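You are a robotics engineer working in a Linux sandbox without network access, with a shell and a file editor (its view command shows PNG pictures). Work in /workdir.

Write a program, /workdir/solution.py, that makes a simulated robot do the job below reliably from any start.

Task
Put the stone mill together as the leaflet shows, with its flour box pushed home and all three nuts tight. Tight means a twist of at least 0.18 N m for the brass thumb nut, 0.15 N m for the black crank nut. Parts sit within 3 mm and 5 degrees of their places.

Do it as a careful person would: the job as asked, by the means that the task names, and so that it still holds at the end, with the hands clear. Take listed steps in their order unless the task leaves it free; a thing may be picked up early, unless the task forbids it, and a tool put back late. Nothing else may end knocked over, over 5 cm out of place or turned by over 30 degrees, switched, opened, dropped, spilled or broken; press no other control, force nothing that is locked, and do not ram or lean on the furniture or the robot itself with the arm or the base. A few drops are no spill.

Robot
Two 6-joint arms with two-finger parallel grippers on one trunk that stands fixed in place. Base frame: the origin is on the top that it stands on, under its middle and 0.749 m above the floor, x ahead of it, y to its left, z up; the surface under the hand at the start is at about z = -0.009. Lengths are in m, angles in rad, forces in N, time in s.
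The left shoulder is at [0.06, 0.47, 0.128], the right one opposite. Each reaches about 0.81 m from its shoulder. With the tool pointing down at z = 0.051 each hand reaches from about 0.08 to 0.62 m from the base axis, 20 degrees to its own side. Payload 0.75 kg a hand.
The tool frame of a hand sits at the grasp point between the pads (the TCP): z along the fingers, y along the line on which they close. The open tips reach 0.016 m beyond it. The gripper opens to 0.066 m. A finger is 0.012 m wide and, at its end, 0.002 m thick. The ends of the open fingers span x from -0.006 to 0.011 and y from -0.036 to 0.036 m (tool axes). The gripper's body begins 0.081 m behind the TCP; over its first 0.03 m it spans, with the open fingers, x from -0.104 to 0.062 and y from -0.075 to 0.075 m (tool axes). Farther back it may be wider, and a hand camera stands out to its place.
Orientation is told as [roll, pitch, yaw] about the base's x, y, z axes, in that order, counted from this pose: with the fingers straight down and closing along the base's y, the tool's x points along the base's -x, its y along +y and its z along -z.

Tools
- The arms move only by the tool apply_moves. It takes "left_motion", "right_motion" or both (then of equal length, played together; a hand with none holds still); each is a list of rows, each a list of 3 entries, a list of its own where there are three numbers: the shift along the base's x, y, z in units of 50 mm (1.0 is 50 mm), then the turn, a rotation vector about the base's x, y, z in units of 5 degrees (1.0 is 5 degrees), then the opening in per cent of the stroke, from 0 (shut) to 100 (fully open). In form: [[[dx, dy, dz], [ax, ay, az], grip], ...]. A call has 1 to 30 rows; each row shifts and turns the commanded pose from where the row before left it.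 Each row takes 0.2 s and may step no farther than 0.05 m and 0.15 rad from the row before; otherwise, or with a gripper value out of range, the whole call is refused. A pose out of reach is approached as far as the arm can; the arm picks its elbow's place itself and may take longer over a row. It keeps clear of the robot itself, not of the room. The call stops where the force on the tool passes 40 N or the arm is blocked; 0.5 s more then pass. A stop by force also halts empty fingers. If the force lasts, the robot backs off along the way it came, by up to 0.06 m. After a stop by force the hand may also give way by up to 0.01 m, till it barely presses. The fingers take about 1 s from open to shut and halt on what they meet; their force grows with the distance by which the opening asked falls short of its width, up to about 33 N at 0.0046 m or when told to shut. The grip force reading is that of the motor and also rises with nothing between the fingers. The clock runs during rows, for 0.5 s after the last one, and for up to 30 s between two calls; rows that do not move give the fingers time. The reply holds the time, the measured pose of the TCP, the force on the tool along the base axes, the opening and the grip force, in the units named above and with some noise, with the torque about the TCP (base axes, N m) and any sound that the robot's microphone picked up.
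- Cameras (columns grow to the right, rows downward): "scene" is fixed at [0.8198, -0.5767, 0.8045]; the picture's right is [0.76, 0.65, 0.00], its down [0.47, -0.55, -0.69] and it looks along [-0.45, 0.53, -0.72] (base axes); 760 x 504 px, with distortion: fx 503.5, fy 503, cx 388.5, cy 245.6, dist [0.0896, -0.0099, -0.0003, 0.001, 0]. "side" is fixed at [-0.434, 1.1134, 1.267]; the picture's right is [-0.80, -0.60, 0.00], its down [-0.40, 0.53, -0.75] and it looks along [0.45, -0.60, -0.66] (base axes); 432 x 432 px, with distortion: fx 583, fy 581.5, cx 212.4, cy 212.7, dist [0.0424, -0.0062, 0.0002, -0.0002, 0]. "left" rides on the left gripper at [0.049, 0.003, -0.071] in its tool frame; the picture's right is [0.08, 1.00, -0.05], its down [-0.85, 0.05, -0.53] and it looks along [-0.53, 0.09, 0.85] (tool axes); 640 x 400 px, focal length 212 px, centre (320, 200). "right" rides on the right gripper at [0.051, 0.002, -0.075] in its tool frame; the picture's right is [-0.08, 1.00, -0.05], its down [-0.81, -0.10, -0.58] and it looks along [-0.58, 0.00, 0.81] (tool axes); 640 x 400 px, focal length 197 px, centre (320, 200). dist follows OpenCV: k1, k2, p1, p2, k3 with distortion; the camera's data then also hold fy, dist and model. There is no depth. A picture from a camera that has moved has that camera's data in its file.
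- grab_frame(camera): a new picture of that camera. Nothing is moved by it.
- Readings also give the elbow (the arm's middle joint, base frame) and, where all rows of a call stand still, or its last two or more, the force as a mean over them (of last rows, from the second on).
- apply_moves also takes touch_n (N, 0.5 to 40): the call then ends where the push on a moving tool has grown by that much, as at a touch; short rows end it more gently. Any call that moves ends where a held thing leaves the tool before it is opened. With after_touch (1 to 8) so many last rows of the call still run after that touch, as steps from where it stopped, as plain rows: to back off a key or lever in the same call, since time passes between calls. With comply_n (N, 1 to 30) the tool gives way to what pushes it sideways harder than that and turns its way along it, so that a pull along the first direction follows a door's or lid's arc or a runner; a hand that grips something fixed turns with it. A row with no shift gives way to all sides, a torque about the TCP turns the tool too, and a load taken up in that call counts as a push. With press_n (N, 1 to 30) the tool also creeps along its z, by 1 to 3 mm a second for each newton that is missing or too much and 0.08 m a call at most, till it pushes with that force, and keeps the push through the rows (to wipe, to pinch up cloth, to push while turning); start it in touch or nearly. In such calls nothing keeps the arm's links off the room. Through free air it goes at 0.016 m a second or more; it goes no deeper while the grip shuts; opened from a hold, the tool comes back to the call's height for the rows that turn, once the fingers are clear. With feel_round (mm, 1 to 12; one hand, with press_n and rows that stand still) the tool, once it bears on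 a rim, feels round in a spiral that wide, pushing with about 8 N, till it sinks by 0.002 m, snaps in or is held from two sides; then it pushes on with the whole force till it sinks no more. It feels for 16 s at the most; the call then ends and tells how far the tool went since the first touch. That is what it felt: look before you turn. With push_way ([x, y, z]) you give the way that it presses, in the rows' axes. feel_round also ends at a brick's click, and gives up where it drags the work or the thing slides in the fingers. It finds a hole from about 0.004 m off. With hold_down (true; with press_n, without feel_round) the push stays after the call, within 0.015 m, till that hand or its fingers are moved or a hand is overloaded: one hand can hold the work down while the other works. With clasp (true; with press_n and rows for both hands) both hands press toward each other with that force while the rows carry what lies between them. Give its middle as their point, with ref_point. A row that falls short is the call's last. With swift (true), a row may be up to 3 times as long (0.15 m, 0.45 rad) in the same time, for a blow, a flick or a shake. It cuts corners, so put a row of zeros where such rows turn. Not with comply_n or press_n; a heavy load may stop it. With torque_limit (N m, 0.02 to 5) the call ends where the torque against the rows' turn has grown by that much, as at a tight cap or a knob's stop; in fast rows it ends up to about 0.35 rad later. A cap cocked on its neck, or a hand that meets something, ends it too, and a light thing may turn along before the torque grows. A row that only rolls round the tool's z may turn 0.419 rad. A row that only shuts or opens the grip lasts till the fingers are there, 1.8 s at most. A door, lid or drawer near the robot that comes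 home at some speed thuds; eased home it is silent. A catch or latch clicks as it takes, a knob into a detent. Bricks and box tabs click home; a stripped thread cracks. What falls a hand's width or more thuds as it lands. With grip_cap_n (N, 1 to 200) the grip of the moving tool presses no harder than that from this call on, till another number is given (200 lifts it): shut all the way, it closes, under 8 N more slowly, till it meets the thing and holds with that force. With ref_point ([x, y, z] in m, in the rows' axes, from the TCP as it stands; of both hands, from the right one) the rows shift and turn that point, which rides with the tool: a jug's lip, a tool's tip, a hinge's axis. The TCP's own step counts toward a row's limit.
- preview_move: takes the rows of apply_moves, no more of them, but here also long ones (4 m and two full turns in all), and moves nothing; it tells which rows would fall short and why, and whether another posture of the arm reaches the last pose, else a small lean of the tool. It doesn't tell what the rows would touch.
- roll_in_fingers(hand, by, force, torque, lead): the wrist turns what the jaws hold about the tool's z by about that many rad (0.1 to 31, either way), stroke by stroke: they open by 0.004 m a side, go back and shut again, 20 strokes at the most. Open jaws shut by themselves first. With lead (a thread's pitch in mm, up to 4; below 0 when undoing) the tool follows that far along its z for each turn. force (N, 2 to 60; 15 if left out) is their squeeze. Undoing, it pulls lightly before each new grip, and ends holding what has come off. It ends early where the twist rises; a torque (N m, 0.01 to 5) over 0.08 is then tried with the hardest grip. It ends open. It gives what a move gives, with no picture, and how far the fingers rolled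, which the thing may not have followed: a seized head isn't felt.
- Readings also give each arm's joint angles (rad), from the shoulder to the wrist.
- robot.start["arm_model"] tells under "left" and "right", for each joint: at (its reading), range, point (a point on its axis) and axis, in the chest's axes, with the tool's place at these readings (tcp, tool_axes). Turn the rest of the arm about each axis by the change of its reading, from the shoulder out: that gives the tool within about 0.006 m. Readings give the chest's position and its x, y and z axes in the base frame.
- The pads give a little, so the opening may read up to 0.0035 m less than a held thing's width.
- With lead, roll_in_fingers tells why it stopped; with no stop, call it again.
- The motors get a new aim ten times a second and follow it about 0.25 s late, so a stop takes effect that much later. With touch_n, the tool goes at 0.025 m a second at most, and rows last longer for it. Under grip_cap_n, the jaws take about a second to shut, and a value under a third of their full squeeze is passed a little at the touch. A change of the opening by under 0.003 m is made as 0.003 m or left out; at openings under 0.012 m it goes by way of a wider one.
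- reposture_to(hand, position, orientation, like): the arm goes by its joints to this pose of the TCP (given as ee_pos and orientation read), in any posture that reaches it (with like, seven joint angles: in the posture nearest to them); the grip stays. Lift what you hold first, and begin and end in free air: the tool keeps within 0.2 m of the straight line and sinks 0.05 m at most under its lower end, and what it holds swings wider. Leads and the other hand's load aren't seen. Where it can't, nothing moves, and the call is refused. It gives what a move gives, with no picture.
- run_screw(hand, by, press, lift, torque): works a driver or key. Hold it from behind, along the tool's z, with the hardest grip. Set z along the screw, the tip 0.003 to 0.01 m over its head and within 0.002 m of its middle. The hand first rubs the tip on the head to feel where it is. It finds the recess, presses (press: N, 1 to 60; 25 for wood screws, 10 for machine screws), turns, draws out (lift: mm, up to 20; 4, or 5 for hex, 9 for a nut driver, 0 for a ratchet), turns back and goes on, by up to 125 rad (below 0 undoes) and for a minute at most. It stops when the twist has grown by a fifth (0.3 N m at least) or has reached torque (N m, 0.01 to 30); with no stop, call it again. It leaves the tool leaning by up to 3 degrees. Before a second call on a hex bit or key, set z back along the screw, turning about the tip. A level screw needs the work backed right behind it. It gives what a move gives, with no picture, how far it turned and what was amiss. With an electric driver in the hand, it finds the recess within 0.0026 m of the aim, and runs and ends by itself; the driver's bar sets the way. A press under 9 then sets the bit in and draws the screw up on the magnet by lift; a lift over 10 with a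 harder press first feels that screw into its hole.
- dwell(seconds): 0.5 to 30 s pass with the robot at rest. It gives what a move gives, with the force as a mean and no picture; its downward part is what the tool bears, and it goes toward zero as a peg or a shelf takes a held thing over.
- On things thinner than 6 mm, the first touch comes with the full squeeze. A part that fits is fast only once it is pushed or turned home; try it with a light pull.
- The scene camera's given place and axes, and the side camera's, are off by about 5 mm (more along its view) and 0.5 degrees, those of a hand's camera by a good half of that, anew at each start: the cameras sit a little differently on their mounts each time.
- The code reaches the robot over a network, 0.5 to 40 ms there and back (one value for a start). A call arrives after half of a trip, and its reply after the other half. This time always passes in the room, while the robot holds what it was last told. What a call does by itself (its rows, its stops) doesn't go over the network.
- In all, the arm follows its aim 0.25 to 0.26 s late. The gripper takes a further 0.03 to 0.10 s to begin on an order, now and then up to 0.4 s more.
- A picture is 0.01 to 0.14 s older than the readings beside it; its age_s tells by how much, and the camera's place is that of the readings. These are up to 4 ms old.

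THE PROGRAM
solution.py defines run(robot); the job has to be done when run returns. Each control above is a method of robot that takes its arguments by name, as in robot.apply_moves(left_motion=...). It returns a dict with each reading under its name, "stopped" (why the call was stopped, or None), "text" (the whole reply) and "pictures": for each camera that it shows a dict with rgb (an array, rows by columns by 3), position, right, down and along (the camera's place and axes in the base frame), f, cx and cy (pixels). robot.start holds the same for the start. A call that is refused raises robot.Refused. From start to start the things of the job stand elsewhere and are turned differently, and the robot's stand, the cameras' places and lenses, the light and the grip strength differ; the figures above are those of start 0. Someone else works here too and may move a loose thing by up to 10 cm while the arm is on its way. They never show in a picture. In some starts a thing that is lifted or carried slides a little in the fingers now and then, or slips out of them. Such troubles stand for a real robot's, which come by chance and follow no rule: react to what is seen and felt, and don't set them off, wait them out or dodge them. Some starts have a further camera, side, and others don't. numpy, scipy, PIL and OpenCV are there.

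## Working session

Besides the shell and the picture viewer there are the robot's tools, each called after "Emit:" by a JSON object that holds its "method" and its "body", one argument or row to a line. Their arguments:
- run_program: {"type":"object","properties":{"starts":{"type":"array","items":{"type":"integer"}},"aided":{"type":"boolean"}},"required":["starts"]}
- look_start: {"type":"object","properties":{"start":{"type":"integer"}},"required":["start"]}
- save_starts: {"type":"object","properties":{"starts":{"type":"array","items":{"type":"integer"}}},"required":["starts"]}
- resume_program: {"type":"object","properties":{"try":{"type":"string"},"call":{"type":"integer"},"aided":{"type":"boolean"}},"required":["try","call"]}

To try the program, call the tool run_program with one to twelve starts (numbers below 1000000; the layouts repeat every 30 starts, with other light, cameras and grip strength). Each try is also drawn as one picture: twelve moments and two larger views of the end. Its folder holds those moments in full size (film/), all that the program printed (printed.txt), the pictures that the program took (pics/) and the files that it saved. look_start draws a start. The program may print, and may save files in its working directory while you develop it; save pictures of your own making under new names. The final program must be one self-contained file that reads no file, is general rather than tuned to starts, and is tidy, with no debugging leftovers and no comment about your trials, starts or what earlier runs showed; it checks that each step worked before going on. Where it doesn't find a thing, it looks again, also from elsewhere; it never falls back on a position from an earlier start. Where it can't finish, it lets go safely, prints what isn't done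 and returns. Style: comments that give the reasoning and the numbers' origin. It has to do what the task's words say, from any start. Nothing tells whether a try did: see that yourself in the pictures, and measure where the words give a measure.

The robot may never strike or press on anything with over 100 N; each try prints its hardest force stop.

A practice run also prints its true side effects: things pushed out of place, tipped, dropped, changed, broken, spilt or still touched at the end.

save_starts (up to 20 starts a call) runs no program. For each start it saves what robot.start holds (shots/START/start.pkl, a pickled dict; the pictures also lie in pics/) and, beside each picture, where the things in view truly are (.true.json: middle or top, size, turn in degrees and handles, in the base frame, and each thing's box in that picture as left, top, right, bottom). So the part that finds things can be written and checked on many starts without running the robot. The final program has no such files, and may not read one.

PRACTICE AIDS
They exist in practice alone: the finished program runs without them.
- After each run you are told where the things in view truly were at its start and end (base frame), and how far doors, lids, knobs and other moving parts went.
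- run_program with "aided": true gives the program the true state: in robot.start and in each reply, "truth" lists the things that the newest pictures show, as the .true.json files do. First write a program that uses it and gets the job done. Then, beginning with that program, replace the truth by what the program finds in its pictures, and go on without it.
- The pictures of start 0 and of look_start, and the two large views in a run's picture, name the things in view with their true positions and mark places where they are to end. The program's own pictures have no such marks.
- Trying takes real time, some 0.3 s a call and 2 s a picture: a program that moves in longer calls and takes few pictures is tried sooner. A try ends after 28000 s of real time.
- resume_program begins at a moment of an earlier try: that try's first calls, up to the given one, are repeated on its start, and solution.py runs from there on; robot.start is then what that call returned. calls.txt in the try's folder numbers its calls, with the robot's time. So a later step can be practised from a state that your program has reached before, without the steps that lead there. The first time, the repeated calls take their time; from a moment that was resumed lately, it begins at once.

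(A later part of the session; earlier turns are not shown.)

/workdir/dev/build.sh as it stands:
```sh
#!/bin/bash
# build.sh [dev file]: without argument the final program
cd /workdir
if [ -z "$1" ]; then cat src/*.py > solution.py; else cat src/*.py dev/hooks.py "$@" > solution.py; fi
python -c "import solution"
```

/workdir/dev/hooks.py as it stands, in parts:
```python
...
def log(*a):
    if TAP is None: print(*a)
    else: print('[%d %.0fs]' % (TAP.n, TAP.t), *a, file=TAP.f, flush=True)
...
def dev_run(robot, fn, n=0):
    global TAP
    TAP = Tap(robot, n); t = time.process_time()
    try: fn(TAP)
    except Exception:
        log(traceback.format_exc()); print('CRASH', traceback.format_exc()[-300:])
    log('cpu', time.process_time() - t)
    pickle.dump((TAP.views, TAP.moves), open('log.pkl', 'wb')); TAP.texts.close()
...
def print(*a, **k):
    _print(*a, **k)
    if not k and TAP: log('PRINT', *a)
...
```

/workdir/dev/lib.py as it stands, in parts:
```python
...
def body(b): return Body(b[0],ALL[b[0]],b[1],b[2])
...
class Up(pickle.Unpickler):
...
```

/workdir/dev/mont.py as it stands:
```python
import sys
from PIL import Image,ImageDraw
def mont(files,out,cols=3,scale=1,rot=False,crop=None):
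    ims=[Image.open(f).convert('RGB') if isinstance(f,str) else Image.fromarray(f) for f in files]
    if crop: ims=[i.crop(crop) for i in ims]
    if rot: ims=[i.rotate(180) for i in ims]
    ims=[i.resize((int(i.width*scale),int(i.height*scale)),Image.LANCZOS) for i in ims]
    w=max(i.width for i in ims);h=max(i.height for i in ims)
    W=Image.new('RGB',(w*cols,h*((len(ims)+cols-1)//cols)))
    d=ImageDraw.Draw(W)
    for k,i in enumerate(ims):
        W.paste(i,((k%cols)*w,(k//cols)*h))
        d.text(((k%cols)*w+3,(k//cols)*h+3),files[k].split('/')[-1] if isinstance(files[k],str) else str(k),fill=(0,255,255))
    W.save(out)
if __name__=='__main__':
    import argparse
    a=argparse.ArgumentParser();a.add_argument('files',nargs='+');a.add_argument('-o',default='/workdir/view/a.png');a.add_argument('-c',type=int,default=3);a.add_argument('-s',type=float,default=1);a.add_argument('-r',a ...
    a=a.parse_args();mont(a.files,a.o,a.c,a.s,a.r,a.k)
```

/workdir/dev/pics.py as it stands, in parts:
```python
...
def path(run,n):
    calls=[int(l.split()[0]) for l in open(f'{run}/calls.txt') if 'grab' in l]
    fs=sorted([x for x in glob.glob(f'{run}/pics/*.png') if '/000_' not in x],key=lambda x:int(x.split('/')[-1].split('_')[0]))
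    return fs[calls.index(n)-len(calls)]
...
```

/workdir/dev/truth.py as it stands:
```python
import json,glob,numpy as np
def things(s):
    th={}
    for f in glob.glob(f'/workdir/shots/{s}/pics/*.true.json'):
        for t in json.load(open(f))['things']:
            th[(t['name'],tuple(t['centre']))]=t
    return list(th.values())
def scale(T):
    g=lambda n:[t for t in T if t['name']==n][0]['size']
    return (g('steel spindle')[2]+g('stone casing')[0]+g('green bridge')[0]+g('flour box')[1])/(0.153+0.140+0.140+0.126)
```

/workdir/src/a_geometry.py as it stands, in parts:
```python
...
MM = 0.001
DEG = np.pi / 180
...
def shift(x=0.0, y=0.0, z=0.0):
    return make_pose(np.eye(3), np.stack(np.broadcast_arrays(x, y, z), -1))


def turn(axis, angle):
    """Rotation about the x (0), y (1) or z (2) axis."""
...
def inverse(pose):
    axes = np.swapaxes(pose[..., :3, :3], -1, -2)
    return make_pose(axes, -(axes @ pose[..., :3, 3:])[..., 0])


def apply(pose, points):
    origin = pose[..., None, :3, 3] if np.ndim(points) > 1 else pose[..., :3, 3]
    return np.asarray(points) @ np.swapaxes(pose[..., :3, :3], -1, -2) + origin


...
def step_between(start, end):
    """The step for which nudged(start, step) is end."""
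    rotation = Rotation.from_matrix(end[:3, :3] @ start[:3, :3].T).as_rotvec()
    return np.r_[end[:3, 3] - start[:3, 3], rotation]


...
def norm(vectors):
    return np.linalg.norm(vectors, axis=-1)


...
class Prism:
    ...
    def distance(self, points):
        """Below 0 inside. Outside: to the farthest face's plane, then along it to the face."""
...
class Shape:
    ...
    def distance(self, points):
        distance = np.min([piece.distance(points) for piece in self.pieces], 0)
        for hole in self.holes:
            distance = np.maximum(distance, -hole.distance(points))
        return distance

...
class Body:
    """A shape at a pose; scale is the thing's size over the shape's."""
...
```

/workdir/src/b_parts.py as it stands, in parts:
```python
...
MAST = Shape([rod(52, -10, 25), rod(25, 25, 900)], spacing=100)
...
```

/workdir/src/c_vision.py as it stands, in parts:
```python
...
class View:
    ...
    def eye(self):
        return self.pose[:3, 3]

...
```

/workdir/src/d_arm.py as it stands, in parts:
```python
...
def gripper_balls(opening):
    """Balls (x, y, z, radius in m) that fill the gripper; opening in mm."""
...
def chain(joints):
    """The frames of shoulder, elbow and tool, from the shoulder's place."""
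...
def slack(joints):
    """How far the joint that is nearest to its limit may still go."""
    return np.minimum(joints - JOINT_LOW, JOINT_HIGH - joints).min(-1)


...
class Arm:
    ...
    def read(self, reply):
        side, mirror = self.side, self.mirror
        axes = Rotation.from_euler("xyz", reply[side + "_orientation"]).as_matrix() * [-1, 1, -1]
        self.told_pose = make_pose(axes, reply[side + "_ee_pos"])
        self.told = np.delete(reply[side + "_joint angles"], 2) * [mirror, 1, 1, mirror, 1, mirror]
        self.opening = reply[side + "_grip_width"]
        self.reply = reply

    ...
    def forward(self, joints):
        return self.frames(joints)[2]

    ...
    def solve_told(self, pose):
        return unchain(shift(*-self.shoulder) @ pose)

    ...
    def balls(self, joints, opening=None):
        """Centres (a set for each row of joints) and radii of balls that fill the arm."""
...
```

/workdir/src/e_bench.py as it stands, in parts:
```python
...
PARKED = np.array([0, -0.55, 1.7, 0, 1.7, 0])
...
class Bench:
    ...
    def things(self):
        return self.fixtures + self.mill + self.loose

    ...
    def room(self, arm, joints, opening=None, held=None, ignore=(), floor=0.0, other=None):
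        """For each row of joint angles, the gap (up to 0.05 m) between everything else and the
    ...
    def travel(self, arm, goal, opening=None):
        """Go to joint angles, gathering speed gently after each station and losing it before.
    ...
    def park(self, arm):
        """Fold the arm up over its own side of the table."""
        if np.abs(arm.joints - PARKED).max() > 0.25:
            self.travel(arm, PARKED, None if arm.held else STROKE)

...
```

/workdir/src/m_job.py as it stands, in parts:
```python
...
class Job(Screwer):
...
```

```bash
cd /workdir && cut -c1-330 runs/023_start143/out.log | tail -12; ls runs/023_start143; python - <<'E'
import sys; sys.path.insert(0,'dev'); import truth
for t in truth.things(23): print(t['name'],t['centre'],t['yaw'])
E
```

```text
[0 0s] /workdir/runs/023_start143 {'OPENBLAS_NUM_THREADS': '1', 'OMP_NUM_THREADS': '1'} 2
[0 0s] ===== box
[20 22s] LEAFLET [(array([564.02, 407.17]), -78)] [([0.56, 0.401], -78.0)]
[104 256s] MILL [326.69  51.13  -6.59] yaw 2.2 scale 0.9629 20 [0.964] [12]
[104 256s] LEAFLET [(array([562.45, 401.75]), -79)] [([0.56, 0.401], -78.0)]
[147 327s] IDENT 33 13/14 block:1 box:1 bush:1 bed:1 runner:1 casing:1 hopper:1 pillar:1 pillar:1 bridge:2 thumb nut:2 crank:1 crank nut:2
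[189 430s] IDENT 45 13/14 block:1 box:2 bush:1 bed:1 runner:1 casing:1 hopper:2 pillar:1 pillar:1 bridge:2 thumb nut:1 thumb nut:2 crank:0
[348 647s] IDENT 52 12/14 block:1 box:2 bush:2^180 bed:1 runner:4 casing:2 hopper:2 pillar:1 pillar:2 bridge:2 thumb nut:2 crank:3
[348 647s] STATE bearings cpu 234 ['365008']
[348 647s] PRINT Stopped, since this is nowhere to be seen: crank nut, thumb nut. Not done: box, bush, bed, spindle, runner, casing, hopper, pillar, pillar, bridge, thumb nut, thumb nut, crank, crank nut.
[348 647s] cpu 232.571600547
calls.txt
film
film.png
log.pkl
out.log
pics
printed.txt
solution.py
state_348.pkl
texts.log
flour box [0.298, 0.474, 0.013] -147.0
brass bush [0.485, -0.07, 0.005] -165.0
grey bed stone [0.304, -0.132, 0.002] 144.0
steel spindle [0.388, -0.096, 0.069] -28.0
beige runner stone [0.25, 0.306, 0.003] 151.0
stone casing [0.143, -0.043, 0.015] 73.0
wooden hopper [0.004, -0.201, 0.015] -51.0
black pillar [0.175, 0.05, 0.015] -20.0
black pillar [0.154, 0.129, 0.015] -45.0
green bridge [0.451, 0.086, -0.001] 50.0
orange crank [0.496, -0.328, 0.019] 84.0
brass thumb nut [0.157, -0.301, 0.001] 98.0
brass thumb nut [0.567, -0.165, 0.001] 40.0
black crank nut [0.254, -0.04, 0.003] 136.0
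spindle block [0.388, -0.096, 0.006] -60.0
leaflet [0.56, 0.402, 0.122] -78.0
```

```bash
cd /workdir && grep -n -A28 '===== crank' runs/023_start137/out.log | cut -c1-220; python dev/mont.py runs/023_start143/pics/000_scene.png runs/023_start137/pics/000_scene.png -c 2 -s 1 2>&1 | tail -2
```

```text
579:[943 1840s] ===== crank
580-[951 1854s]   anchor [-2.2  0.9 -1.8  0.  -0.5  0.5]
581-[951 1854s]   anchor [-1.5  0.2 -0.8 -0.1 -0.2  0.3]
582-[951 1854s]  SPINDLE [-0.1  0.5 57.4  0.4 -0.6 49.5] 0.56/49 0.54/36 0.55/58 0.53/23 0.54/72 0.51/81 [([2.5, 6.0, 56.3], -41, 0)]
583-[951 1854s] REACH crank left cost 5.6 tilt 10 w 21 [-114.27  -28.42   -5.11] -> [231.97  76.28 173.07]
584-[955 1871s]    REACH  can: row 20 (row 20: the arm would meet the robot's body; short by 0.025 m and 0.017 rad)
585-[956 1872s] PRINT At the crank: the left arm was stopped on its way.
586-[956 1872s] REACH crank right cost 5.0 tilt 0 w 21 [-114.27  -28.42   -5.11] -> [301.51 -33.11  -5.11]
587-[964 1897s]    REACH e arm can: row 5 (row 5: the arm would meet the robot's body; short by 0.01 m and 0.0 rad)
588-[964 1897s] PRINT At the crank: the right arm was stopped on its way.
589-[964 1897s] REACH crank right cost 5.1 tilt -10 w 21 [-114.27  -28.42   -5.11] -> [266.3  -80.92  -5.11]
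590-[967 1910s]    REACH  arm can: row 3 (row 3: the arm would meet the robot's body; short by 0.003 m and 0.0 rad)
591-[968 1911s] PRINT At the crank: the right arm was stopped on its way.
592-[970 1918s]    REACH rm can: row 2 (row 2: the arm would meet the robot's body; short by 0.021 m and 0.035 rad)
593-[971 1919s] PRINT At the crank: the right arm was stopped on its way.
594-[972 1924s]    REACH rm can: row 1 (row 1: the arm would meet the robot's body; short by 0.012 m and 0.017 rad)
595-[973 1925s] PRINT At the crank: the right arm was stopped on its way.
596-[974 1930s]    REACH  arm can: row 1 (row 1: the arm would meet the robot's body; short by 0.006 m and 0.0 rad)
597-[975 1931s] PRINT At the crank: the right arm was stopped on its way.
598-[976 1936s]    REACH rm can: row 1 (row 1: the arm would meet the robot's body; short by 0.009 m and 0.017 rad)
599-[977 1937s] PRINT At the crank: the right arm was stopped on its way.
600-[978 1943s]    REACH rm can: row 1 (row 1: the arm would meet the robot's body; short by 0.008 m and 0.017 rad)
601-[979 1944s] PRINT At the crank: the right arm was stopped on its way.
602-[979 1944s] PRINT Stopped, since the crank has failed eight times. Not done: crank, crank nut.
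603-[980 1944s]    REACH rm can: row 1 (row 1: the arm would meet the robot's body; short by 0.011 m and 0.017 rad)
604-[981 1945s] cpu 299.836418979
```

View /workdir/view/a.png

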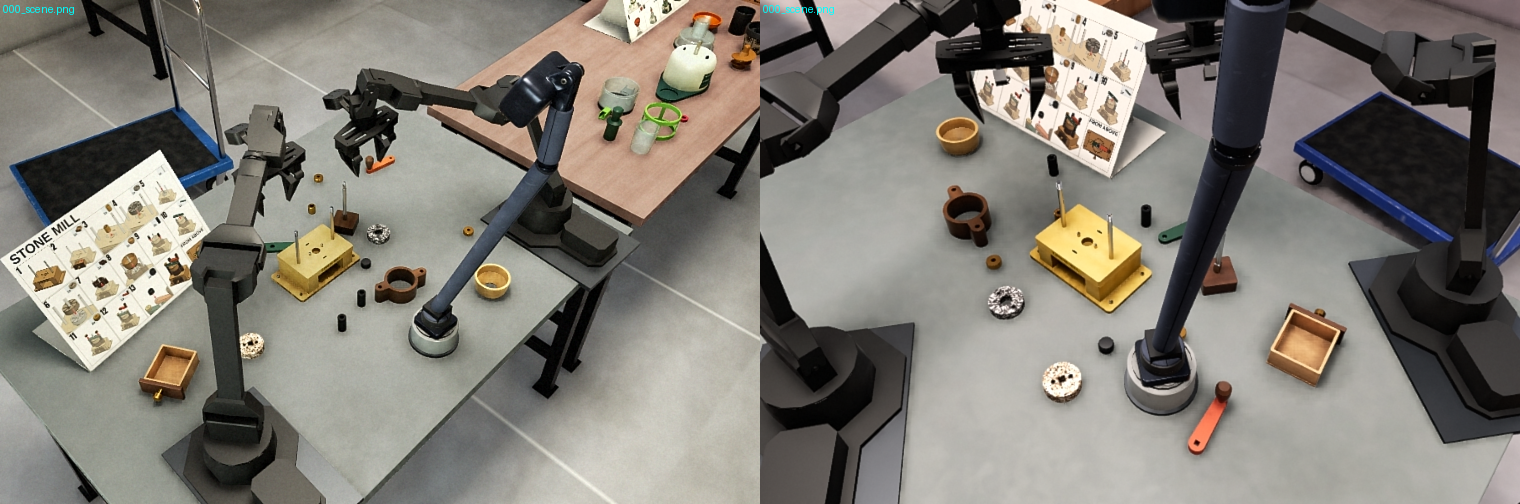

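```bash
cd /workdir && ls runs/023_start137/film; grep -E '^(955|964|967|980) ' runs/023_start137/texts.log | cut -c1-500; grep -h "REACH.*row" runs/02[3-7]*/out.log | sed 's/.*(row [0-9]*: //; s/;.*//' | sort | uniq -c; cat /tmp/par_a.txt /tmp/par_b.txt
```

```text
00_0s.png
01_44s.png
02_114s.png
03_185s.png
04_297s.png
05_444s.png
06_679s.png
07_934s.png
08_1152s.png
09_1350s.png
10_1668s.png
11_1945s.png
955 apply_moves {'left_motion': 24} ["left hand out of reach, approached as far as the arm can: row 20 (row 20: the arm would meet the robot's body; short by 0.025 m and 0.017 rad)", 'stops so far: 1, the hardest at 40 N']
964 apply_moves {'right_motion': 12} ["right hand out of reach, approached as far as the arm can: row 5 (row 5: the arm would meet the robot's body; short by 0.01 m and 0.0 rad)", 'stops so far: 1, the hardest at 40 N']
967 apply_moves {'right_motion': 5} ["right hand out of reach, approached as far as the arm can: row 3 (row 3: the arm would meet the robot's body; short by 0.003 m and 0.0 rad)", 'stops so far: 1, the hardest at 40 N']
980 apply_moves {'right_motion': 27} ["right hand out of reach, approached as far as the arm can: row 1 (row 1: the arm would meet the robot's body; short by 0.011 m and 0.017 rad)", 'stops so far: 1, the hardest at 40 N']
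    127 the arm would meet the robot's body
```

```bash
cd /workdir && cat > dev/body.py <<'E'
exec(open('/workdir/dev/lib.py').read())
import re
for r in sorted(sum((glob.glob(f'runs/{p}*') for p in sys.argv[1:]),[])):
    L=[l for l in open(r+'/out.log') if 'REACH' in l and 'row ' in l]
    if not L: continue
    V,M=pickle.load(open(r+'/log.pkl','rb'))
    J=Job.__new__(Job);J.__dict__.update(Up(open(sorted(glob.glob(r+'/state_*.pkl'),key=lambda f:int(f.split('_')[-1][:-4]))[0],'rb')).load())
    last=-99
    for l in L:
        n=int(l[1:].split()[0]);row=int(re.findall(r'\(row (\d+)',l)[0])
        if n-last<6 and '137' not in r: last=n;continue
        last=n
        m=next((m for m in M if m['n']>=n),None)
        if m is None or not len(m['path']): continue
        a=J.arms[m['side']=='right'];q=m['path'][min(row-1,len(m['path'])-1)]
        out=[]
        for qq in (q,m['q1']):
            C,R=a.balls(qq[None],m['w']);C=C[0];d=J.fixtures[0].distance(C)-R;g=len(R)-18;T=a.forward(qq)
            k=d[:g].argmin()
            own=(norm(C[:g,None]-C[None,g:g+9])-R[:g,None]).min()-.045
            foot=(J.fixtures[1+(m['side']=='right')].distance(C[:g])-R[:g]).min()
            out.append('tcp %s grip %.0f at %s z %.0f fore %.0f own %.0f foot %.0f'%((T[:3,3]*1000).round(),d[k]*1000,(apply(inverse(T),C[k])*1000).round(),C[k,2]*1000,d[g+9:].min()*1000,own*1000,foot*1000))
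        print(r[5:],n,m['side'][0],len(m['path']),row,l.split('short by')[1][:6],' | '.join(out))
E
python dev/body.py 023 027 | cut -c1-260
```

```text
023_start128 370 r 21 13  0.002 tcp [ 200. -427.   57.] grip 392 at [ -1. -34.  15.] z 40 fore 416 own 78 foot 38 | tcp [ 201. -426.   56.] grip 387 at [-22. -54. -53.] z 100 fore 411 own 78 foot 41
023_start128 856 l 3 3  0.01  tcp [224. 414.  13.] grip 251 at [ -96.   -6. -129.] z 48 fore 284 own 91 foot 27 | tcp [223. 414.  19.] grip 251 at [ -96.   -6. -129.] z 54 fore 285 own 88 foot 31
023_start128 867 l 3 2  0.003 tcp [225. 438.  39.] grip 421 at [ 7. 18. 15.] z 29 fore 407 own 67 foot 39 | tcp [223. 437.  36.] grip 419 at [ 7. 18. 15.] z 27 fore 409 own 67 foot 40
023_start128 940 l 3 3  0.007 tcp [224. 439.  31.] grip 422 at [ 7. 18. 15.] z 21 fore 410 own 68 foot 37 | tcp [223. 440.  37.] grip 422 at [ 7. 18. 15.] z 28 fore 407 own 66 foot 37
023_start128 1014 l 3 3  0.004 tcp [224. 439.  31.] grip 421 at [ 7. 18. 15.] z 21 fore 409 own 68 foot 37 | tcp [224. 440.  35.] grip 422 at [ 7. 18. 15.] z 26 fore 407 own 66 foot 36
023_start128 1087 l 3 3  0.007 tcp [224. 439.  31.] grip 422 at [ 7. 18. 15.] z 22 fore 410 own 68 foot 37 | tcp [223. 439.  37.] grip 421 at [ 7. 18. 15.] z 27 fore 407 own 66 foot 37
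023_start128 1160 l 3 3  0.006 tcp [224. 439.  31.] grip 422 at [ 7. 18. 15.] z 21 fore 410 own 68 foot 38 | tcp [223. 440.  37.] grip 421 at [ 7. 18. 15.] z 27 fore 407 own 66 foot 37
023_start132 656 l 1 1  0.007 tcp [ 28. 319.  55.] grip 213 at [ 14. -67. -97.] z 149 fore 255 own 56 foot 41 | tcp [ 27. 319.  61.] grip 213 at [ 14. -67. -97.] z 155 fore 255 own 57 foot 43
023_start132 662 l 3 1  0.004 tcp [ 28. 319.  53.] grip 213 at [ 14. -67. -97.] z 146 fore 255 own 56 foot 40 | tcp [ 28. 319.  58.] grip 213 at [ 14. -67. -97.] z 151 fore 256 own 57 foot 42
023_start137 955 l 54 20  0.025 tcp [132. 145. 409.] grip 90 at [-14. -67. -89.] z 480 fore 148 own 181 foot 351 | tcp [-100.   43.  233.] grip 33 at [ 55.  -5. -78.] z 320 fore 81 own 203 foot 344
023_start137 964 r 12 5  0.01  tcp [-79. -91. 108.] grip 18 at [  0. -67. -89.] z 197 fore 66 own 213 foot 267 | tcp [-77. -96. 117.] grip 21 at [ -0. -67. -89.] z 206 fore 70 own 213 foot 267
023_start137 967 r 35 3  0.003 tcp [ -71. -115.  120.] grip 32 at [-14. -67. -97.] z 217 fore 84 own 214 foot 253 | tcp [-126.  -57.  144.] grip 53 at [-14.  67. -89.] z 232 fore 84 own 149 foot 316
023_start137 970 r 28 2  0.021 tcp [-123.  -69.  172.] grip 48 at [-14.  67. -89.] z 262 fore 83 own 149 foot 307 | tcp [-127.  -59.  152.] grip 52 at [-22.  54. -53.] z 207 fore 84 own 149 foot 307
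023_start137 972 r 30 1  0.012 tcp [-128.  -60.  162.] grip 52 at [-14.  67. -89.] z 251 fore 84 own 149 foot 311 | tcp [-129.  -59.  152.] grip 54 at [-22.  54. -53.] z 207 fore 85 own 149 foot 307
023_start137 974 r 27 1  0.006 tcp [-128.  -63.  161.] grip 52 at [-14.  67. -89.] z 250 fore 85 own 149 foot 308 | tcp [-130.  -60.  157.] grip 54 at [-14.  67. -89.] z 246 fore 85 own 149 foot 309
023_start137 976 r 27 1  0.009 tcp [-129.  -64.  166.] grip 53 at [-14.  67. -89.] z 255 fore 85 own 149 foot 309 | tcp [-131.  -61.  158.] grip 55 at [-14.  67. -89.] z 247 fore 85 own 149 foot 309
023_start137 978 r 27 1  0.008 tcp [-129.  -64.  167.] grip 53 at [-14.  67. -89.] z 256 fore 85 own 149 foot 310 | tcp [-131.  -61.  162.] grip 55 at [-14.  67. -89.] z 250 fore 86 own 149 foot 310
023_start137 980 r 27 1  0.011 tcp [-130.  -65.  171.] grip 53 at [-14.  67. -89.] z 260 fore 86 own 149 foot 311 | tcp [-132.  -61.  162.] grip 55 at [-14.  67. -89.] z 251 fore 86 own 149 foot 310
023_start140 468 l 4 2  0.003 tcp [114. 281.  43.] grip 174 at [ 14. -67. -89.] z 102 fore 228 own 77 foot 49 | tcp [115. 282.  45.] grip 177 at [ 14. -67. -89.] z 105 fore 231 own 75 foot 49
027_start170 229 l 4 2  0.005 tcp [114. 281.  42.] grip 173 at [ 14. -67. -89.] z 101 fore 228 own 78 foot 49 | tcp [113. 280.  46.] grip 175 at [ 14. -67. -89.] z 106 fore 229 own 77 foot 51
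```

View /workdir/runs/023_start137/film/11_1945s.png

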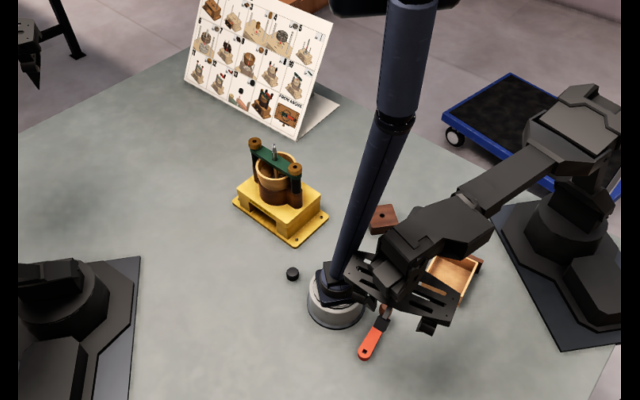

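```bash
cd /workdir && cat > dev/x_body.py <<'E'
LIMIT = 900
def main(tap):
    J = Job(tap); rng = np.random.default_rng(int(os.getcwd().split('start')[1])); out = []
    for a in J.arms: J.park(a)
    arm = J.arms[int(os.getcwd()[-1]) % 2]
    J.travel(arm, PARKED + np.eye(6)[0] * 1.0 * arm.mirror)
    t0 = time.time()
    while time.time() - t0 < 400:
        c, r, h = (np.zeros(2), rng.uniform(.03, .3), .6) if rng.random() < .6 else (arm.shoulder[:2], rng.uniform(.05, .3), .35)
        b = rng.uniform(-np.pi, np.pi)
        P = shift(*(c + r * np.r_[np.cos(b), np.sin(b)]), .01 + h * rng.random() ** 1.5) @ turn(2, rng.uniform(0, 6.3)) @ turn(1, np.pi + rng.uniform(0, 1.3)) @ turn(2, rng.uniform(0, 6.3))
        q = arm.solve_told(P)
        if slack(q) < 0 or J.room(arm, q)[0] < -.01: continue
        s = step_between(arm.aim, P)
        try: rep = tap.r.preview_move(**{arm.side + '_motion': [[list(s[:3] / .05), list(s[3:] / 5 / DEG), 100]]})
        except tap.Refused as e: log('ref', e); continue
        out.append((arm.side, P, q, rep['text']))
        if len(out) < 6: log(P[:3, 3], rep['text'], list(rep))
    pickle.dump(out, open('body.pkl', 'wb')); print(len(out))
def run(robot): dev_run(robot, main)
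E
dev/build.sh dev/x_body.py
```

```text
(no output)
```

Emit:
{"method": "run_program", "body": {
  "starts": [0,31,2,33]
}}

```text
start 0: the program ran to its end; ended at 100 s after 4292 calls; force stops 0; side effects: none; picture: runs/028_start0/film.png
truly, at the start (base frame, m): flour box middle [0.604, 0.006, 0.011], turned -133.0 degrees; brass bush middle [0.44, -0.2, 0.003], turned 37.0 degrees; grey bed stone middle [0.32, -0.365, -0.001], turned 54.0 degrees; steel spindle middle [0.475, -0.097, 0.072], turned -111.0 degrees; beige runner stone middle [0.11, -0.035, 0.001], turned 163.0 degrees; stone casing middle [0.222, 0.402, 0.014], turned 19.0 degrees; wooden hopper middle [0.337, -0.079, 0.013], turned -36.0 degrees; black pillar middle [0.466, 0.071, 0.014], turned 143.0 degrees; black pillar middle [0.232, 0.197, 0.014], turned 14.0 degrees; green bridge middle [0.319, -0.226, -0.004], turned 154.0 degrees; orange crank middle [0.531, -0.348, 0.018], turned 5.0 degrees; brass thumb nut middle [0.128, -0.279, -0.001], turned -39.0 degrees; brass thumb nut middle [0.268, 0.054, -0.001], turned -40.0 degrees; black crank nut middle [0.311, 0.251, 0.0], turned 162.0 degrees; spindle block middle [0.475, -0.097, 0.004], turned -75.0 degrees
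truly, at the end (base frame, m): flour box middle [0.604, 0.006, 0.011], turned -133.0 degrees; brass bush middle [0.44, -0.2, 0.003], turned 37.0 degrees; grey bed stone middle [0.32, -0.365, -0.001], turned 54.0 degrees; steel spindle middle [0.475, -0.097, 0.072], turned -111.0 degrees; beige runner stone middle [0.11, -0.035, 0.001], turned 163.0 degrees; stone casing middle [0.222, 0.402, 0.014], turned 19.0 degrees; wooden hopper middle [0.337, -0.079, 0.013], turned -36.0 degrees; black pillar middle [0.466, 0.071, 0.014], turned 143.0 degrees; black pillar middle [0.232, 0.197, 0.014], turned 14.0 degrees; green bridge middle [0.319, -0.226, -0.004], turned 154.0 degrees; orange crank middle [0.531, -0.348, 0.018], turned 5.0 degrees; brass thumb nut middle [0.128, -0.279, -0.001], turned -39.0 degrees; brass thumb nut middle [0.268, 0.054, -0.001], turned -40.0 degrees; black crank nut middle [0.311, 0.251, 0.0], turned 162.0 degrees
4286

start 31: the program ran to its end; ended at 40 s after 4919 calls; force stops 0; side effects: none; picture: runs/028_start31/film.png
truly, at the start (base frame, m): flour box middle [0.409, 0.12, 0.013], turned 83.0 degrees; brass bush middle [0.217, -0.004, 0.005], turned 60.0 degrees; grey bed stone middle [0.227, -0.242, 0.001], turned -4.0 degrees; steel spindle middle [0.575, -0.165, 0.07], turned -97.0 degrees; beige runner stone middle [0.101, -0.01, 0.002], turned 150.0 degrees; stone casing middle [0.133, 0.229, 0.015], turned 119.0 degrees; wooden hopper middle [0.117, -0.3, 0.014], turned 29.0 degrees; black pillar middle [0.476, 0.233, 0.015], turned -161.0 degrees; black pillar middle [0.513, -0.11, 0.015], turned -109.0 degrees; green bridge middle [0.383, -0.398, -0.002], turned -62.0 degrees; orange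 crank middle [0.23, -0.175, 0.018], turned 165.0 degrees; brass thumb nut middle [0.269, -0.109, 0.0], turned 14.0 degrees; brass thumb nut middle [0.485, -0.034, 0.0], turned -34.0 degrees; black crank nut middle [0.09, -0.082, 0.002], turned 3.0 degrees; leaflet middle [0.634, 0.252, 0.136], turned -91.0 degrees; spindle block middle [0.575, -0.165, 0.006], turned -104.0 degrees
truly, at the end (base frame, m): flour box middle [0.409, 0.12, 0.013], turned 83.0 degrees; brass bush middle [0.217, -0.004, 0.005], turned 60.0 degrees; grey bed stone middle [0.227, -0.242, 0.001], turned -4.0 degrees; steel spindle middle [0.575, -0.165, 0.07], turned -97.0 degrees; beige runner stone middle [0.101, -0.01, 0.002], turned 150.0 degrees; stone casing middle [0.133, 0.229, 0.015], turned 119.0 degrees; wooden hopper middle [0.117, -0.3, 0.014], turned 29.0 degrees; black pillar middle [0.476, 0.233, 0.015], turned -161.0 degrees; black pillar middle [0.513, -0.11, 0.015], turned -109.0 degrees; green bridge middle [0.383, -0.398, -0.002], turned -62.0 degrees; orange crank middle [0.23, -0.175, 0.018], turned 165.0 degrees; brass thumb nut middle [0.269, -0.109, 0.0], turned 14.0 degrees; brass thumb nut middle [0.485, -0.034, 0.0], turned -34.0 degrees; black crank nut middle [0.09, -0.082, 0.002], turned 3.0 degrees
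4913

start 2: the program ran to its end; ended at 104 s after 4243 calls; force stops 0; side effects: none; picture: runs/028_start2/film.png
truly, at the start (base frame, m): flour box middle [0.402, 0.196, 0.015], turned 17.0 degrees; brass bush middle [0.299, 0.053, 0.008], turned -144.0 degrees; grey bed stone middle [0.141, -0.046, 0.004], turned 80.0 degrees; steel spindle middle [0.453, -0.29, 0.072], turned -166.0 degrees; beige runner stone middle [0.246, -0.031, 0.005], turned 67.0 degrees; stone casing middle [0.198, 0.24, 0.017], turned -132.0 degrees; wooden hopper middle [0.506, -0.138, 0.017], turned -69.0 degrees; black pillar middle [0.444, 0.09, 0.017], turned 168.0 degrees; black pillar middle [0.36, 0.308, 0.017], turned 130.0 degrees; green bridge middle [0.293, -0.322, 0.001], turned 30.0 degrees; orange crank middle [0.152, -0.608, 0.021], turned 78.0 degrees; brass thumb nut middle [0.43, -0.468, 0.003], turned 170.0 degrees; brass thumb nut middle [0.239, -0.155, 0.003], turned 10.0 degrees; black crank nut middle [0.246, -0.493, 0.005], turned 174.0 degrees; spindle block middle [0.453, -0.29, 0.009], turned -104.0 degrees; leaflet middle [0.609, 0.192, 0.123], turned -90.0 degrees
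truly, at the end (base frame, m): flour box middle [0.402, 0.196, 0.015], turned 17.0 degrees; brass bush middle [0.299, 0.053, 0.008], turned -144.0 degrees; grey bed stone middle [0.141, -0.046, 0.004], turned 80.0 degrees; steel spindle middle [0.453, -0.29, 0.072], turned -166.0 degrees; beige runner stone middle [0.246, -0.031, 0.005], turned 67.0 degrees; stone casing middle [0.198, 0.24, 0.017], turned -132.0 degrees; wooden hopper middle [0.506, -0.138, 0.017], turned -69.0 degrees; black pillar middle [0.444, 0.09, 0.017], turned 168.0 degrees; black pillar middle [0.36, 0.308, 0.017], turned 130.0 degrees; green bridge middle [0.293, -0.322, 0.001], turned 30.0 degrees; orange crank middle [0.152, -0.608, 0.021], turned 78.0 degrees; brass thumb nut middle [0.43, -0.468, 0.003], turned 170.0 degrees; brass thumb nut middle [0.239, -0.155, 0.003], turned 10.0 degrees; black crank nut middle [0.246, -0.493, 0.005], turned 174.0 degrees; spindle block middle [0.453, -0.29, 0.009], turned -104.0 degrees
4237

start 33: the program ran to its end; ended at 129 s after 4103 calls; force stops 0; side effects: none; picture: runs/028_start33/film.png
truly, at the start (base frame, m): flour box middle [0.401, 0.184, 0.013], turned 66.0 degrees; brass bush middle [0.488, 0.026, 0.006], turned 71.0 degrees; grey bed stone middle [0.226, -0.416, 0.002], turned -54.0 degrees; steel spindle middle [0.462, -0.164, 0.069], turned 110.0 degrees; beige runner stone middle [0.22, -0.05, 0.003], turned 1.0 degrees; stone casing middle [0.466, -0.269, 0.015], turned -106.0 degrees; wooden hopper middle [0.256, 0.156, 0.015], turned -136.0 degrees; black pillar middle [0.509, 0.15, 0.015], turned 30.0 degrees; black pillar middle [0.261, 0.037, 0.015], turned -173.0 degrees; green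 bridge middle [0.619, -0.071, -0.001], turned -76.0 degrees; orange crank middle [0.323, -0.193, 0.019], turned 97.0 degrees; brass thumb nut middle [0.21, -0.146, 0.002], turned -96.0 degrees; brass thumb nut middle [0.324, 0.318, 0.002], turned -72.0 degrees; black crank nut middle [0.261, -0.253, 0.003], turned 0.0 degrees; spindle block middle [0.462, -0.164, 0.007], turned -74.0 degrees; leaflet middle [0.641, 0.246, 0.129], turned -86.0 degrees
truly, at the end (base frame, m): flour box middle [0.401, 0.184, 0.013], turned 66.0 degrees; brass bush middle [0.488, 0.026, 0.006], turned 71.0 degrees; grey bed stone middle [0.226, -0.416, 0.002], turned -54.0 degrees; steel spindle middle [0.462, -0.164, 0.069], turned 110.0 degrees; beige runner stone middle [0.22, -0.05, 0.003], turned 1.0 degrees; stone casing middle [0.466, -0.269, 0.015], turned -106.0 degrees; wooden hopper middle [0.256, 0.156, 0.015], turned -136.0 degrees; black pillar middle [0.509, 0.15, 0.015], turned 30.0 degrees; black pillar middle [0.261, 0.037, 0.015], turned -173.0 degrees; green bridge middle [0.619, -0.071, -0.001], turned -76.0 degrees; orange crank middle [0.323, -0.193, 0.019], turned 97.0 degrees; brass thumb nut middle [0.21, -0.146, 0.002], turned -96.0 degrees; brass thumb nut middle [0.324, 0.318, 0.002], turned -72.0 degrees; black crank nut middle [0.261, -0.253, 0.003], turned 0.0 degrees
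4097
```

```bash
cd /workdir && cat /tmp/par_a.txt /tmp/par_b.txt; python - <<'E'
import pickle,glob,re,collections
D=sum((pickle.load(open(f,'rb')) for f in glob.glob('runs/028*/body.pkl')),[])
C=collections.Counter(re.sub(r'-?[\d.]+','#',d[3])[:330] for d in D)
for k,v in C.most_common(12): print(v,k)
E
```

```text
0 67s sim 1704 [thuNL3.4/0 [boxL4.1/-40 !6s [busR5.2/-10 bedR4.6/40 runL5.5/-40 <r a128 t40> thuNR4.8/50 <l a293 t0> craR4.9/30 <l a135 t20>
1 64s sim 1648 [busR4.2/0 [thuNR2.9/0 !3s runR5.1/-50 !2s casR5.2/40 <r a285 t0> <r a128 t20> <l a90 t50>
2 95s sim 1704 [bedR3.8/-10 [thuNR2.6/0 !13s [runR5.6/0 !4s runR4.7/50 casL5.1/-40 <r a293 t0> <r a285 t0> <l a75 t50>
3 81s sim 1678 [runR4.0/0 [busL5.8/30 !3s !6s casR4.6/20 [briR0.6/-35 
     At the bridge: the bridge had to be dragged into reach. briR4.6/40 <r a293 t0> <l a135 t30> !3s <l a105 t50>
4 72s sim 1543 [bedR4.8/-10 !5s !3s <l a293 t0> [thuNR3.6/-10 <l a293 t0> <l a285 t0>
5 51s sim 1615 [hopL2.4/-6 !3s runR5.1/-60 casL5.2/-10 briR4.5/-50 <r a113 t40> thuNR4.6/-50 <l a285 t0> craR4.6/40 <l a135 t20>
6 73s sim 1664 [pilL4.1/0 !6s [busR5.2/-20 [runL5.8/0 runL4.9/40 [briR4.7/0 !2s <l a128 t30> <l a285 t0> <l a135 t20>
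15 56s sim 1612 [casR2.5/0 !3s !2s runR4.7/-50 <r a285 t0> <r a300 t0> <l a90 t50>
16 58s sim 1731 [runL3.6/0 [briL3.4/0 [craNL3.1/10 !2s [bedR5.1/20 <l a120 t20> [thuNR4.2/-10 <l a293 t0> <l a135 t20>
17 150s sim 1657 [bedL3.6/0 [boxR5.4/0 !4s !22s !4s runL4.8/-50 !2s [briR4.9/-10 <l a293 t0> !2s <l a285 t0> [craR5.1/10 !2s !20s !2s <l a278 t0>
18 74s sim 1622 [briL5.1/30 !4s [thuNL3.1/0 !3s [busR4.9/10 [bedR4.7/-10 runL5.7/50 <l a300 t0> <l a285 t0> [craR4.5/-20 <l a285 t0>
19 56s sim 1664 [casL3.4/0 [busL5.9/-30 busL4.8/-10 bedR5.3/40 !4s runL5.0/-50 <r a120 t30> <l a300 t0> <l a105 t40>
20 66s sim 1721 [runL2.8/-10 [busL4.3/-40 !3s !2s [pilR3.6/-10 !3s <l a285 t0> <l a285 t0> <r a45 t50>
21 60s sim 1626 [bedL4.7/10 [runL4.9/0 busL4.6/-10 runL5.3/-50 casR4.7/30 !2s <r a135 t20> <l a300 t0> <l a128 t40>
11354 every row is in reach
1589 right hand would fall short: row # (row #: joint # at its end (# is at the shoulder); short by # m and # rad; another posture of the arm reaches the last pose)
1545 left hand would fall short: row # (row #: joint # at its end (# is at the shoulder); short by # m and # rad; another posture of the arm reaches the last pose)
420 right hand would fall short: row # (row #: the arm would meet the robot's body; short by # m and # rad; no clear posture reaches the last pose from here; it does with the tool turned by [#, #, #] rad about the base axes)
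405 left hand would fall short: row # (row #: the arm would meet the robot's body; short by # m and # rad; no clear posture reaches the last pose from here; it does with the tool turned by [#, #, #] rad about the base axes)
376 left hand would fall short: row # (row #: the arm would meet the robot's body; short by # m and # rad; no clear posture reaches the last pose from here)
348 right hand would fall short: row # (row #: the arm would meet the robot's body; short by # m and # rad; no clear posture reaches the last pose from here)
336 right hand would fall short: row # (row #: the arm would meet the robot's body; short by # m and # rad; another posture of the arm reaches the last pose)
306 left hand would fall short: row # (row #: the arm would meet the robot's body; short by # m and # rad; another posture of the arm reaches the last pose)
170 left hand would fall short: row # (row #: the arm can't take that pose from this posture; short by # m and # rad; another posture of the arm reaches the last pose)
157 right hand would fall short: row # (row #: the arm can't take that pose from this posture; short by # m and # rad; another posture of the arm reaches the last pose)
97 right hand would fall short: row # (row #: joint # at its end (# is at the shoulder); short by # m and # rad; no clear posture reaches the last pose from here)
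```

```bash
cd /workdir && cat > dev/body2.py <<'E'
exec(open('/workdir/dev/lib.py').read())
D=sum((pickle.load(open(f,'rb')) for f in glob.glob('runs/028*/body.pkl')),[])
ok=np.array(['every row' in d[3] for d in D]);bad=np.array(['no clear posture' in d[3] and 'body' in d[3] for d in D])
SH=np.array([[.06,.47 if d[0]=='left' else -.47,.128] for d in D]);Q=np.array([d[2] for d in D]);P=np.array([d[1] for d in D])
sh,el,tool=shift(*SH.T)@chain(Q)
mast=norm(P[:,:2,3])<norm(P[:,:2,3]-SH[:,:2])
if __name__=='__main__':
    print(ok.sum(),bad.sum(),(bad&mast).sum())
    def table(c,m,zs):
        for nm,X in [('tool %s'%(p,),apply(tool,np.array(p)*MM)) for p in [(0,0,16),(0,0,0),(0,0,-30),(0,0,-60),(0,0,-90),(0,0,-120),(0,0,-160),(0,0,-200),(0,75,-90),(0,-75,-90),(50,0,-80),(-100,0,-120)]]+[('fore %d'%z,apply(el,np.array([0,0,z])*MM)) for z in (250,200,150)]:
            d=norm(X[:,:2]-c)*1000
            print('%-22s'%nm,*['%4.0f'%np.sort(np.r_[d[ok&m&(X[:,2]>a)&(X[:,2]<b)],999,999])[0] for a,b in zip(zs,zs[1:])])
    print(' '*22,*['%4d'%z for z in range(0,750,50)]);table(0,mast,np.arange(0,.8,.05));print();table(SH[:,:2],~mast,np.arange(0,.4,.05))
E
python dev/body2.py
```

```text
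11354 1549 647
                          0   50  100  150  200  250  300  350  400  450  500  550  600  650  700
tool (0, 0, 16)          44   31   30   28   19   31   23   31   21   26   25   55  209  999  999
tool (0, 0, 0)           60   42   40   38   32   46   31   37   34   33   39   67  222  999  999
tool (0, 0, -30)         69   67   55   59   61   56   56   42   41   54    9   50   93  999  999
tool (0, 0, -60)        165   77   70   68   68   65   62   53   58   52   26   61  120  999  999
tool (0, 0, -90)        999  101   71   76   75   70   66   64   65   65   54   80  100  999  999
tool (0, 0, -120)       999  101   75   71   67   72   69   58   63   77   65  104  123  298  999
tool (0, 0, -160)       999  114   79   67   61   63   69   49   70   62   66  100  156  225  999
tool (0, 0, -200)       999   77   65   53   55   57   54   58   63   62   72   79  141  247  999
tool (0, 75, -90)       106   33   23   22   31   17   32   36   26   35   39   64   62   76  277
tool (0, -75, -90)       75   42   27   30   22   21   32   33   31   29   39   24   77  126  999
tool (50, 0, -80)        81   43   33   32   35   33   33   33   32   38   57   30   65  131  999
tool (-100, 0, -120)     82   54   43   36   34   42   40   33   41   38   44   52   43   94  220
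fore 250                999  999   84   66   60   64   62   71   67   85  115  158  216  999  999
fore 200                999  999  999   66   61   61   65   76   96  147  154  228  341  999  999
fore 150                999  999  999   69   81   80   92  105  135  193  244  346  999  999  999

tool (0, 0, 16)         125   76   56   45   50   52   68
tool (0, 0, 0)          139  110   59   51   53   51   59
tool (0, 0, -30)        147  133   84   52   48   50   51
tool (0, 0, -60)        282  148  124   86   45   48   46
tool (0, 0, -90)        999  161  115  101   47   42   42
tool (0, 0, -120)       999  156  139  102   67   39   39
tool (0, 0, -160)       999  194  131   93   67   42   30
tool (0, 0, -200)       999  999  139  123   66   29   24
tool (0, 75, -90)       125  112   91   49   20    6    8
tool (0, -75, -90)      156  118   95   32   16    4   19
tool (50, 0, -80)       181  101   73   52   14    3   15
tool (-100, 0, -120)    142  139   76   61   17    3   17
fore 250                999  999  267  122   57    1    0
fore 200                999  999  999  248   96    0    0
fore 150                999  999  999  999  219   76    0
```

```bash
cd /workdir && cat > dev/body3.py <<'E'
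__name__='x';exec(open('/workdir/dev/body2.py').read())
G=gripper_balls(66);C=apply(tool,G[:,:3]);F=apply(el,np.linspace(.1,1,10)[:,None]*[0,0,.3])
M=Body('m',MAST,np.eye(4))
dg=np.array([M.distance(c) for c in C])-G[:,3];df=(M.distance(F)-.045).min(1)*1000;k=dg.argmin(1);g=dg.min(1)*1000
body=np.array(['body' in d[3] for d in D])
for lo in range(-10,130,10):
    m=mast&(np.minimum(g,df)>=lo)&(np.minimum(g,df)<lo+10);print(lo,(m&ok).sum(),(m&bad).sum(),(m&body&~bad).sum())
for i in np.flatnonzero(mast&bad&(np.minimum(g,df)>30))[:45]:
    print(D[i][0][0],(P[i,:3,3]*1000).round(),'g %.0f at'%g[i],(G[k[i],:3]*1000).round(),(C[i,k[i]]*1000).round(),'f %.0f'%df[i],Q[i],D[i][3].split('short by')[1][:22])
E
python dev/body3.py
```

```text
-10 250 254 15
0 279 161 30
10 312 86 37
20 287 47 46
30 354 32 53
40 347 28 44
50 288 6 42
60 288 8 27
70 317 8 31
80 285 2 22
90 291 1 22
100 315 0 24
110 303 1 12
120 241 0 10
r [-114.  -12.  135.] g 44 at [  0.  67. -89.] [-78.   9. 238.] f 77 [ 2.01  0.79  0.71 -0.2   1.98 -2.75]  0.11 m and 0.611 rad;
r [-215.  -36.  299.] g 36 at [ -96.   -6. -129.] [-80. -16. 385.] f 80 [1.93 0.   1.7  0.98 0.68 0.01]  0.037 m and 0.087 rad
r [-110.  -36.  246.] g 40 at [ 55.   5. -78.] [-74.  -9. 330.] f 62 [ 1.97  0.25  1.19 -0.07  1.52 -2.13]  0.061 m and 0.471 rad
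r [-105.   18.  430.] g 42 at [  7.  38. -10.] [-73.  -6. 427.] f 160 [ 2.2   0.15  1.12 -0.98  1.19 -1.74]  0.071 m and 0.506 rad
r [-84. -44. 263.] g 44 at [ -96.   -6. -116.] [-89.   3. 407.] f 116 [ 2.1   0.25  1.2  -0.47  1.63  0.91]  0.037 m and 0.035 rad
r [-150.   32.  302.] g 68 at [-22.  54. -53.] [-101.  -18.  337.] f 162 [ 2.21  0.15  1.53 -1.09  0.83 -2.47]  0.112 m and 0.541 rad
r [-74. -25. 244.] g 34 at [ 7. 34. 15.] [-54. -27. 212.] f 158 [ 2.11 -0.1   2.02 -1.3   0.64 -0.4 ]  0.036 m and 0.227 rad
r [-133.  113.  211.] g 51 at [ 55.   5. -89.] [-73.  46. 265.] f 46 [ 1.94  0.46  1.15 -0.22  0.85 -0.95]  0.197 m and 0.733 rad
r [-198.  -37.  387.] g 53 at [  12.  -16. -214.] [-46. -87. 531.] f 48 [ 1.9   0.2   0.96  0.55  1.39 -0.93]  0.045 m and 0.175 rad
r [-237.  -31.  189.] g 48 at [ -96.    6. -129.] [-90. -24. 253.] f 34 [1.92 0.82 0.6  0.75 1.9  2.59]  0.191 m and 0.663 rad
r [-131.  -53.  235.] g 33 at [ -96.   -6. -116.] [-67.  39. 336.] f 59 [1.97 0.54 0.77 0.07 2.01 1.11]  0.057 m and 0.07 rad;
r [-123.  -14.  366.] g 32 at [ 55.  -5. -78.] [-50. -45. 419.] f 48 [ 1.91  0.25  0.84  0.11  1.57 -1.06]  0.054 m and 0.262 rad
r [-135.  -23.  261.] g 44 at [ 55.  -5. -89.] [-77. -18. 348.] f 58 [ 1.97  0.52  0.7   0.03  1.9  -1.17]  0.086 m and 0.454 rad
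r [-206.   -0.  224.] g 84 at [  12.  -16. -214.] [-129.    4.  425.] f 68 [ 1.99  0.59  0.74  0.25  1.65 -0.82]  0.162 m and 0.611 rad
r [-108.  -86.  261.] g 35 at [ -96.    6. -116.] [  2. -80. 363.] f 59 [1.94 0.13 1.3  0.1  1.59 1.87]  0.01 m and 0.035 rad;
r [-98.  -1. 316.] g 41 at [  7. -34.  15.] [-66. -10. 334.] f 194 [ 2.29  0.43  1.14 -1.26  1.68  0.66]  0.061 m and 0.175 rad
r [-75. 161. 115.] g 65 at [ 55.  -5. -89.] [-76.  66. 159.] f 30 [ 1.91  0.76  0.92 -0.52  1.    0.3 ]  0.233 m and 0.349 rad
r [-172.  -25.  255.] g 38 at [ 14. -67. -97.] [-71. -16. 318.] f 57 [ 1.79  0.03  1.87  1.39  0.73 -2.31]  0.024 m and 0.122 rad
r [-88.  37. 380.] g 31 at [ -96.    6. -116.] [-58. -49. 500.] f 131 [ 2.13  0.19  1.16 -0.91  1.18  1.82]  0.081 m and 0.192 rad
r [-108.    3.  242.] g 33 at [ 24.  54. -53.] [-55. -39. 283.] f 114 [ 2.08  0.1   1.57 -0.55  0.92 -1.89]  0.088 m and 0.663 rad
r [-224.   24.  376.] g 73 at [  12.  -16. -214.] [-90. -77. 510.] f 67 [ 1.99  0.34  0.83  0.33  1.2  -0.38]  0.115 m and 0.332 rad
r [-129.  -22.  373.] g 85 at [-22.  54. -53.] [-118.  -22.  452.] f 170 [ 2.23  0.25  0.94 -0.67  1.56  2.34]  0.057 m and 0.175 rad
r [-108.   52.  318.] g 45 at [ 55.  -5. -78.] [-80.   3. 395.] f 105 [ 2.08  0.5   0.68 -0.56  1.57 -1.03]  0.153 m and 0.698 rad
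r [-71. -24. 240.] g 40 at [ 7. 34. 15.] [-54. -37. 209.] f 140 [ 2.12  0.01  1.77 -0.86  0.95 -0.72]  0.039 m and 0.244 rad
r [-249.  -76.  285.] g 67 at [  12.   16. -214.] [-112.   -8.  437.] f 60 [ 1.97  0.58  0.69  0.74  1.88 -1.86]  0.037 m and 0.227 rad
r [-214.   49.  368.] g 54 at [ -96.    6. -129.] [-95. -28. 445.] f 133 [ 2.14  0.34  0.87 -0.27  1.09  2.04]  0.157 m and 0.367 rad
r [-243.  120.  172.] g 78 at [  12.  -16. -214.] [-118.   33.  324.] f 51 [ 1.95  0.69  0.9   0.4   0.89 -1.02]  0.251 m and 0.75 rad;
r [-214.  -21.  517.] g 87 at [-14.  67. -97.] [-112.  -47.  573.] f 127 [2.07 0.13 0.82 0.16 1.01 2.48]  0.058 m and 0.209 rad
r [-160.    1.  213.] g 49 at [ 14. -67. -97.] [-79. -30. 293.] f 104 [ 2.03  0.07  1.77 -0.15  0.44 -0.35]  0.031 m and 0.105 rad
r [-93. -88. 129.] g 30 at [ 55.   5. -89.] [-57. -32. 210.] f 50 [ 1.95  0.46  1.3  -0.    1.74 -1.81]  0.062 m and 0.436 rad
r [-65. -30. 351.] g 30 at [-22.  54. -53.] [-36. -54. 420.] f 133 [ 1.73 -0.29  1.95  0.95  0.35  0.44]  0.006 m and 0.017 rad
r [-144.   50.  165.] g 35 at [ 14. -67. -97.] [-64.  30. 249.] f 48 [ 1.95  0.37  1.37 -0.01  0.89 -0.2 ]  0.162 m and 0.367 rad
r [-105. -120.  245.] g 71 at [-14. -67. -89.] [-44. -97. 335.] f 97 [ 2.03  0.08  1.42 -0.03  1.62  0.27]  0.021 m and 0.052 rad
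r [-143.  -34.  441.] g 41 at [-14. -67. -89.] [-44. -62. 485.] f 120 [ 1.93 -0.13  1.37  0.27  0.82 -0.15]  0.022 m and 0.07 rad;
r [-197.    2.  309.] g 64 at [ 55.   5. -89.] [-98. -15. 339.] f 69 [ 1.91  0.03  1.69  1.08  0.51 -2.82]  0.015 m and 0.087 rad
r [-62. -28. 231.] g 37 at [-1. 34. 15.] [-63.   7. 245.] f 145 [ 2.14  0.03  1.79 -0.94  1.    2.49]  0.043 m and 0.14 rad;
r [-131.  -84.  313.] g 67 at [ 24. -54. -53.] [-92. -42. 368.] f 97 [ 2.06  0.4   0.73 -0.07  2.07 -0.73]  0.023 m and 0.105 rad
r [-237.   53.  156.] g 81 at [  12.  -16. -214.] [-119.   40.  335.] f 48 [ 1.95  0.77  0.7   0.43  1.43 -0.21]  0.232 m and 0.506 rad
r [   7. -210.   44.] g 142 at [ 7. 34. 15.] [  31. -193.   20.] f 242 [ 1.36 -0.23  2.7   1.16  0.62  1.93]  0.007 m and 0.052 rad
r [-181. -110.  218.] g 41 at [ -96.   -6. -129.] [-86.  -9. 299.] f 53 [1.94 0.2  1.43 0.49 1.49 0.76]  0.057 m and 0.105 rad
r [-46. -60. 111.] g 34 at [-22. -54. -53.] [-25. -64. 187.] f 104 [ 2.07  0.37  1.57 -0.56  1.43  0.99]  0.078 m and 0.087 rad
r [-139.   12.  306.] g 75 at [  8. -43. -27.] [-109.  -15.  339.] f 169 [ 2.23  0.37  1.   -0.76  1.49  0.55]  0.109 m and 0.192 rad
r [-126.   61.  420.] g 31 at [ 14. -67. -89.] [-65.  -6. 486.] f 103 [ 2.07  0.28  0.85 -0.51  1.14  0.02]  0.118 m and 0.314 rad
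r [-195.  -29.  215.] g 69 at [ 14.  67. -97.] [-103.   -7.  286.] f 60 [ 1.97  0.55  0.84  0.32  1.73 -2.67]  0.101 m and 0.559 rad
r [-143.   20.  221.] g 42 at [  12.  -16. -214.] [-86.   8. 428.] f 31 [ 1.91  0.57  0.76  0.14  1.68 -0.43]  0.154 m and 0.471 rad
```

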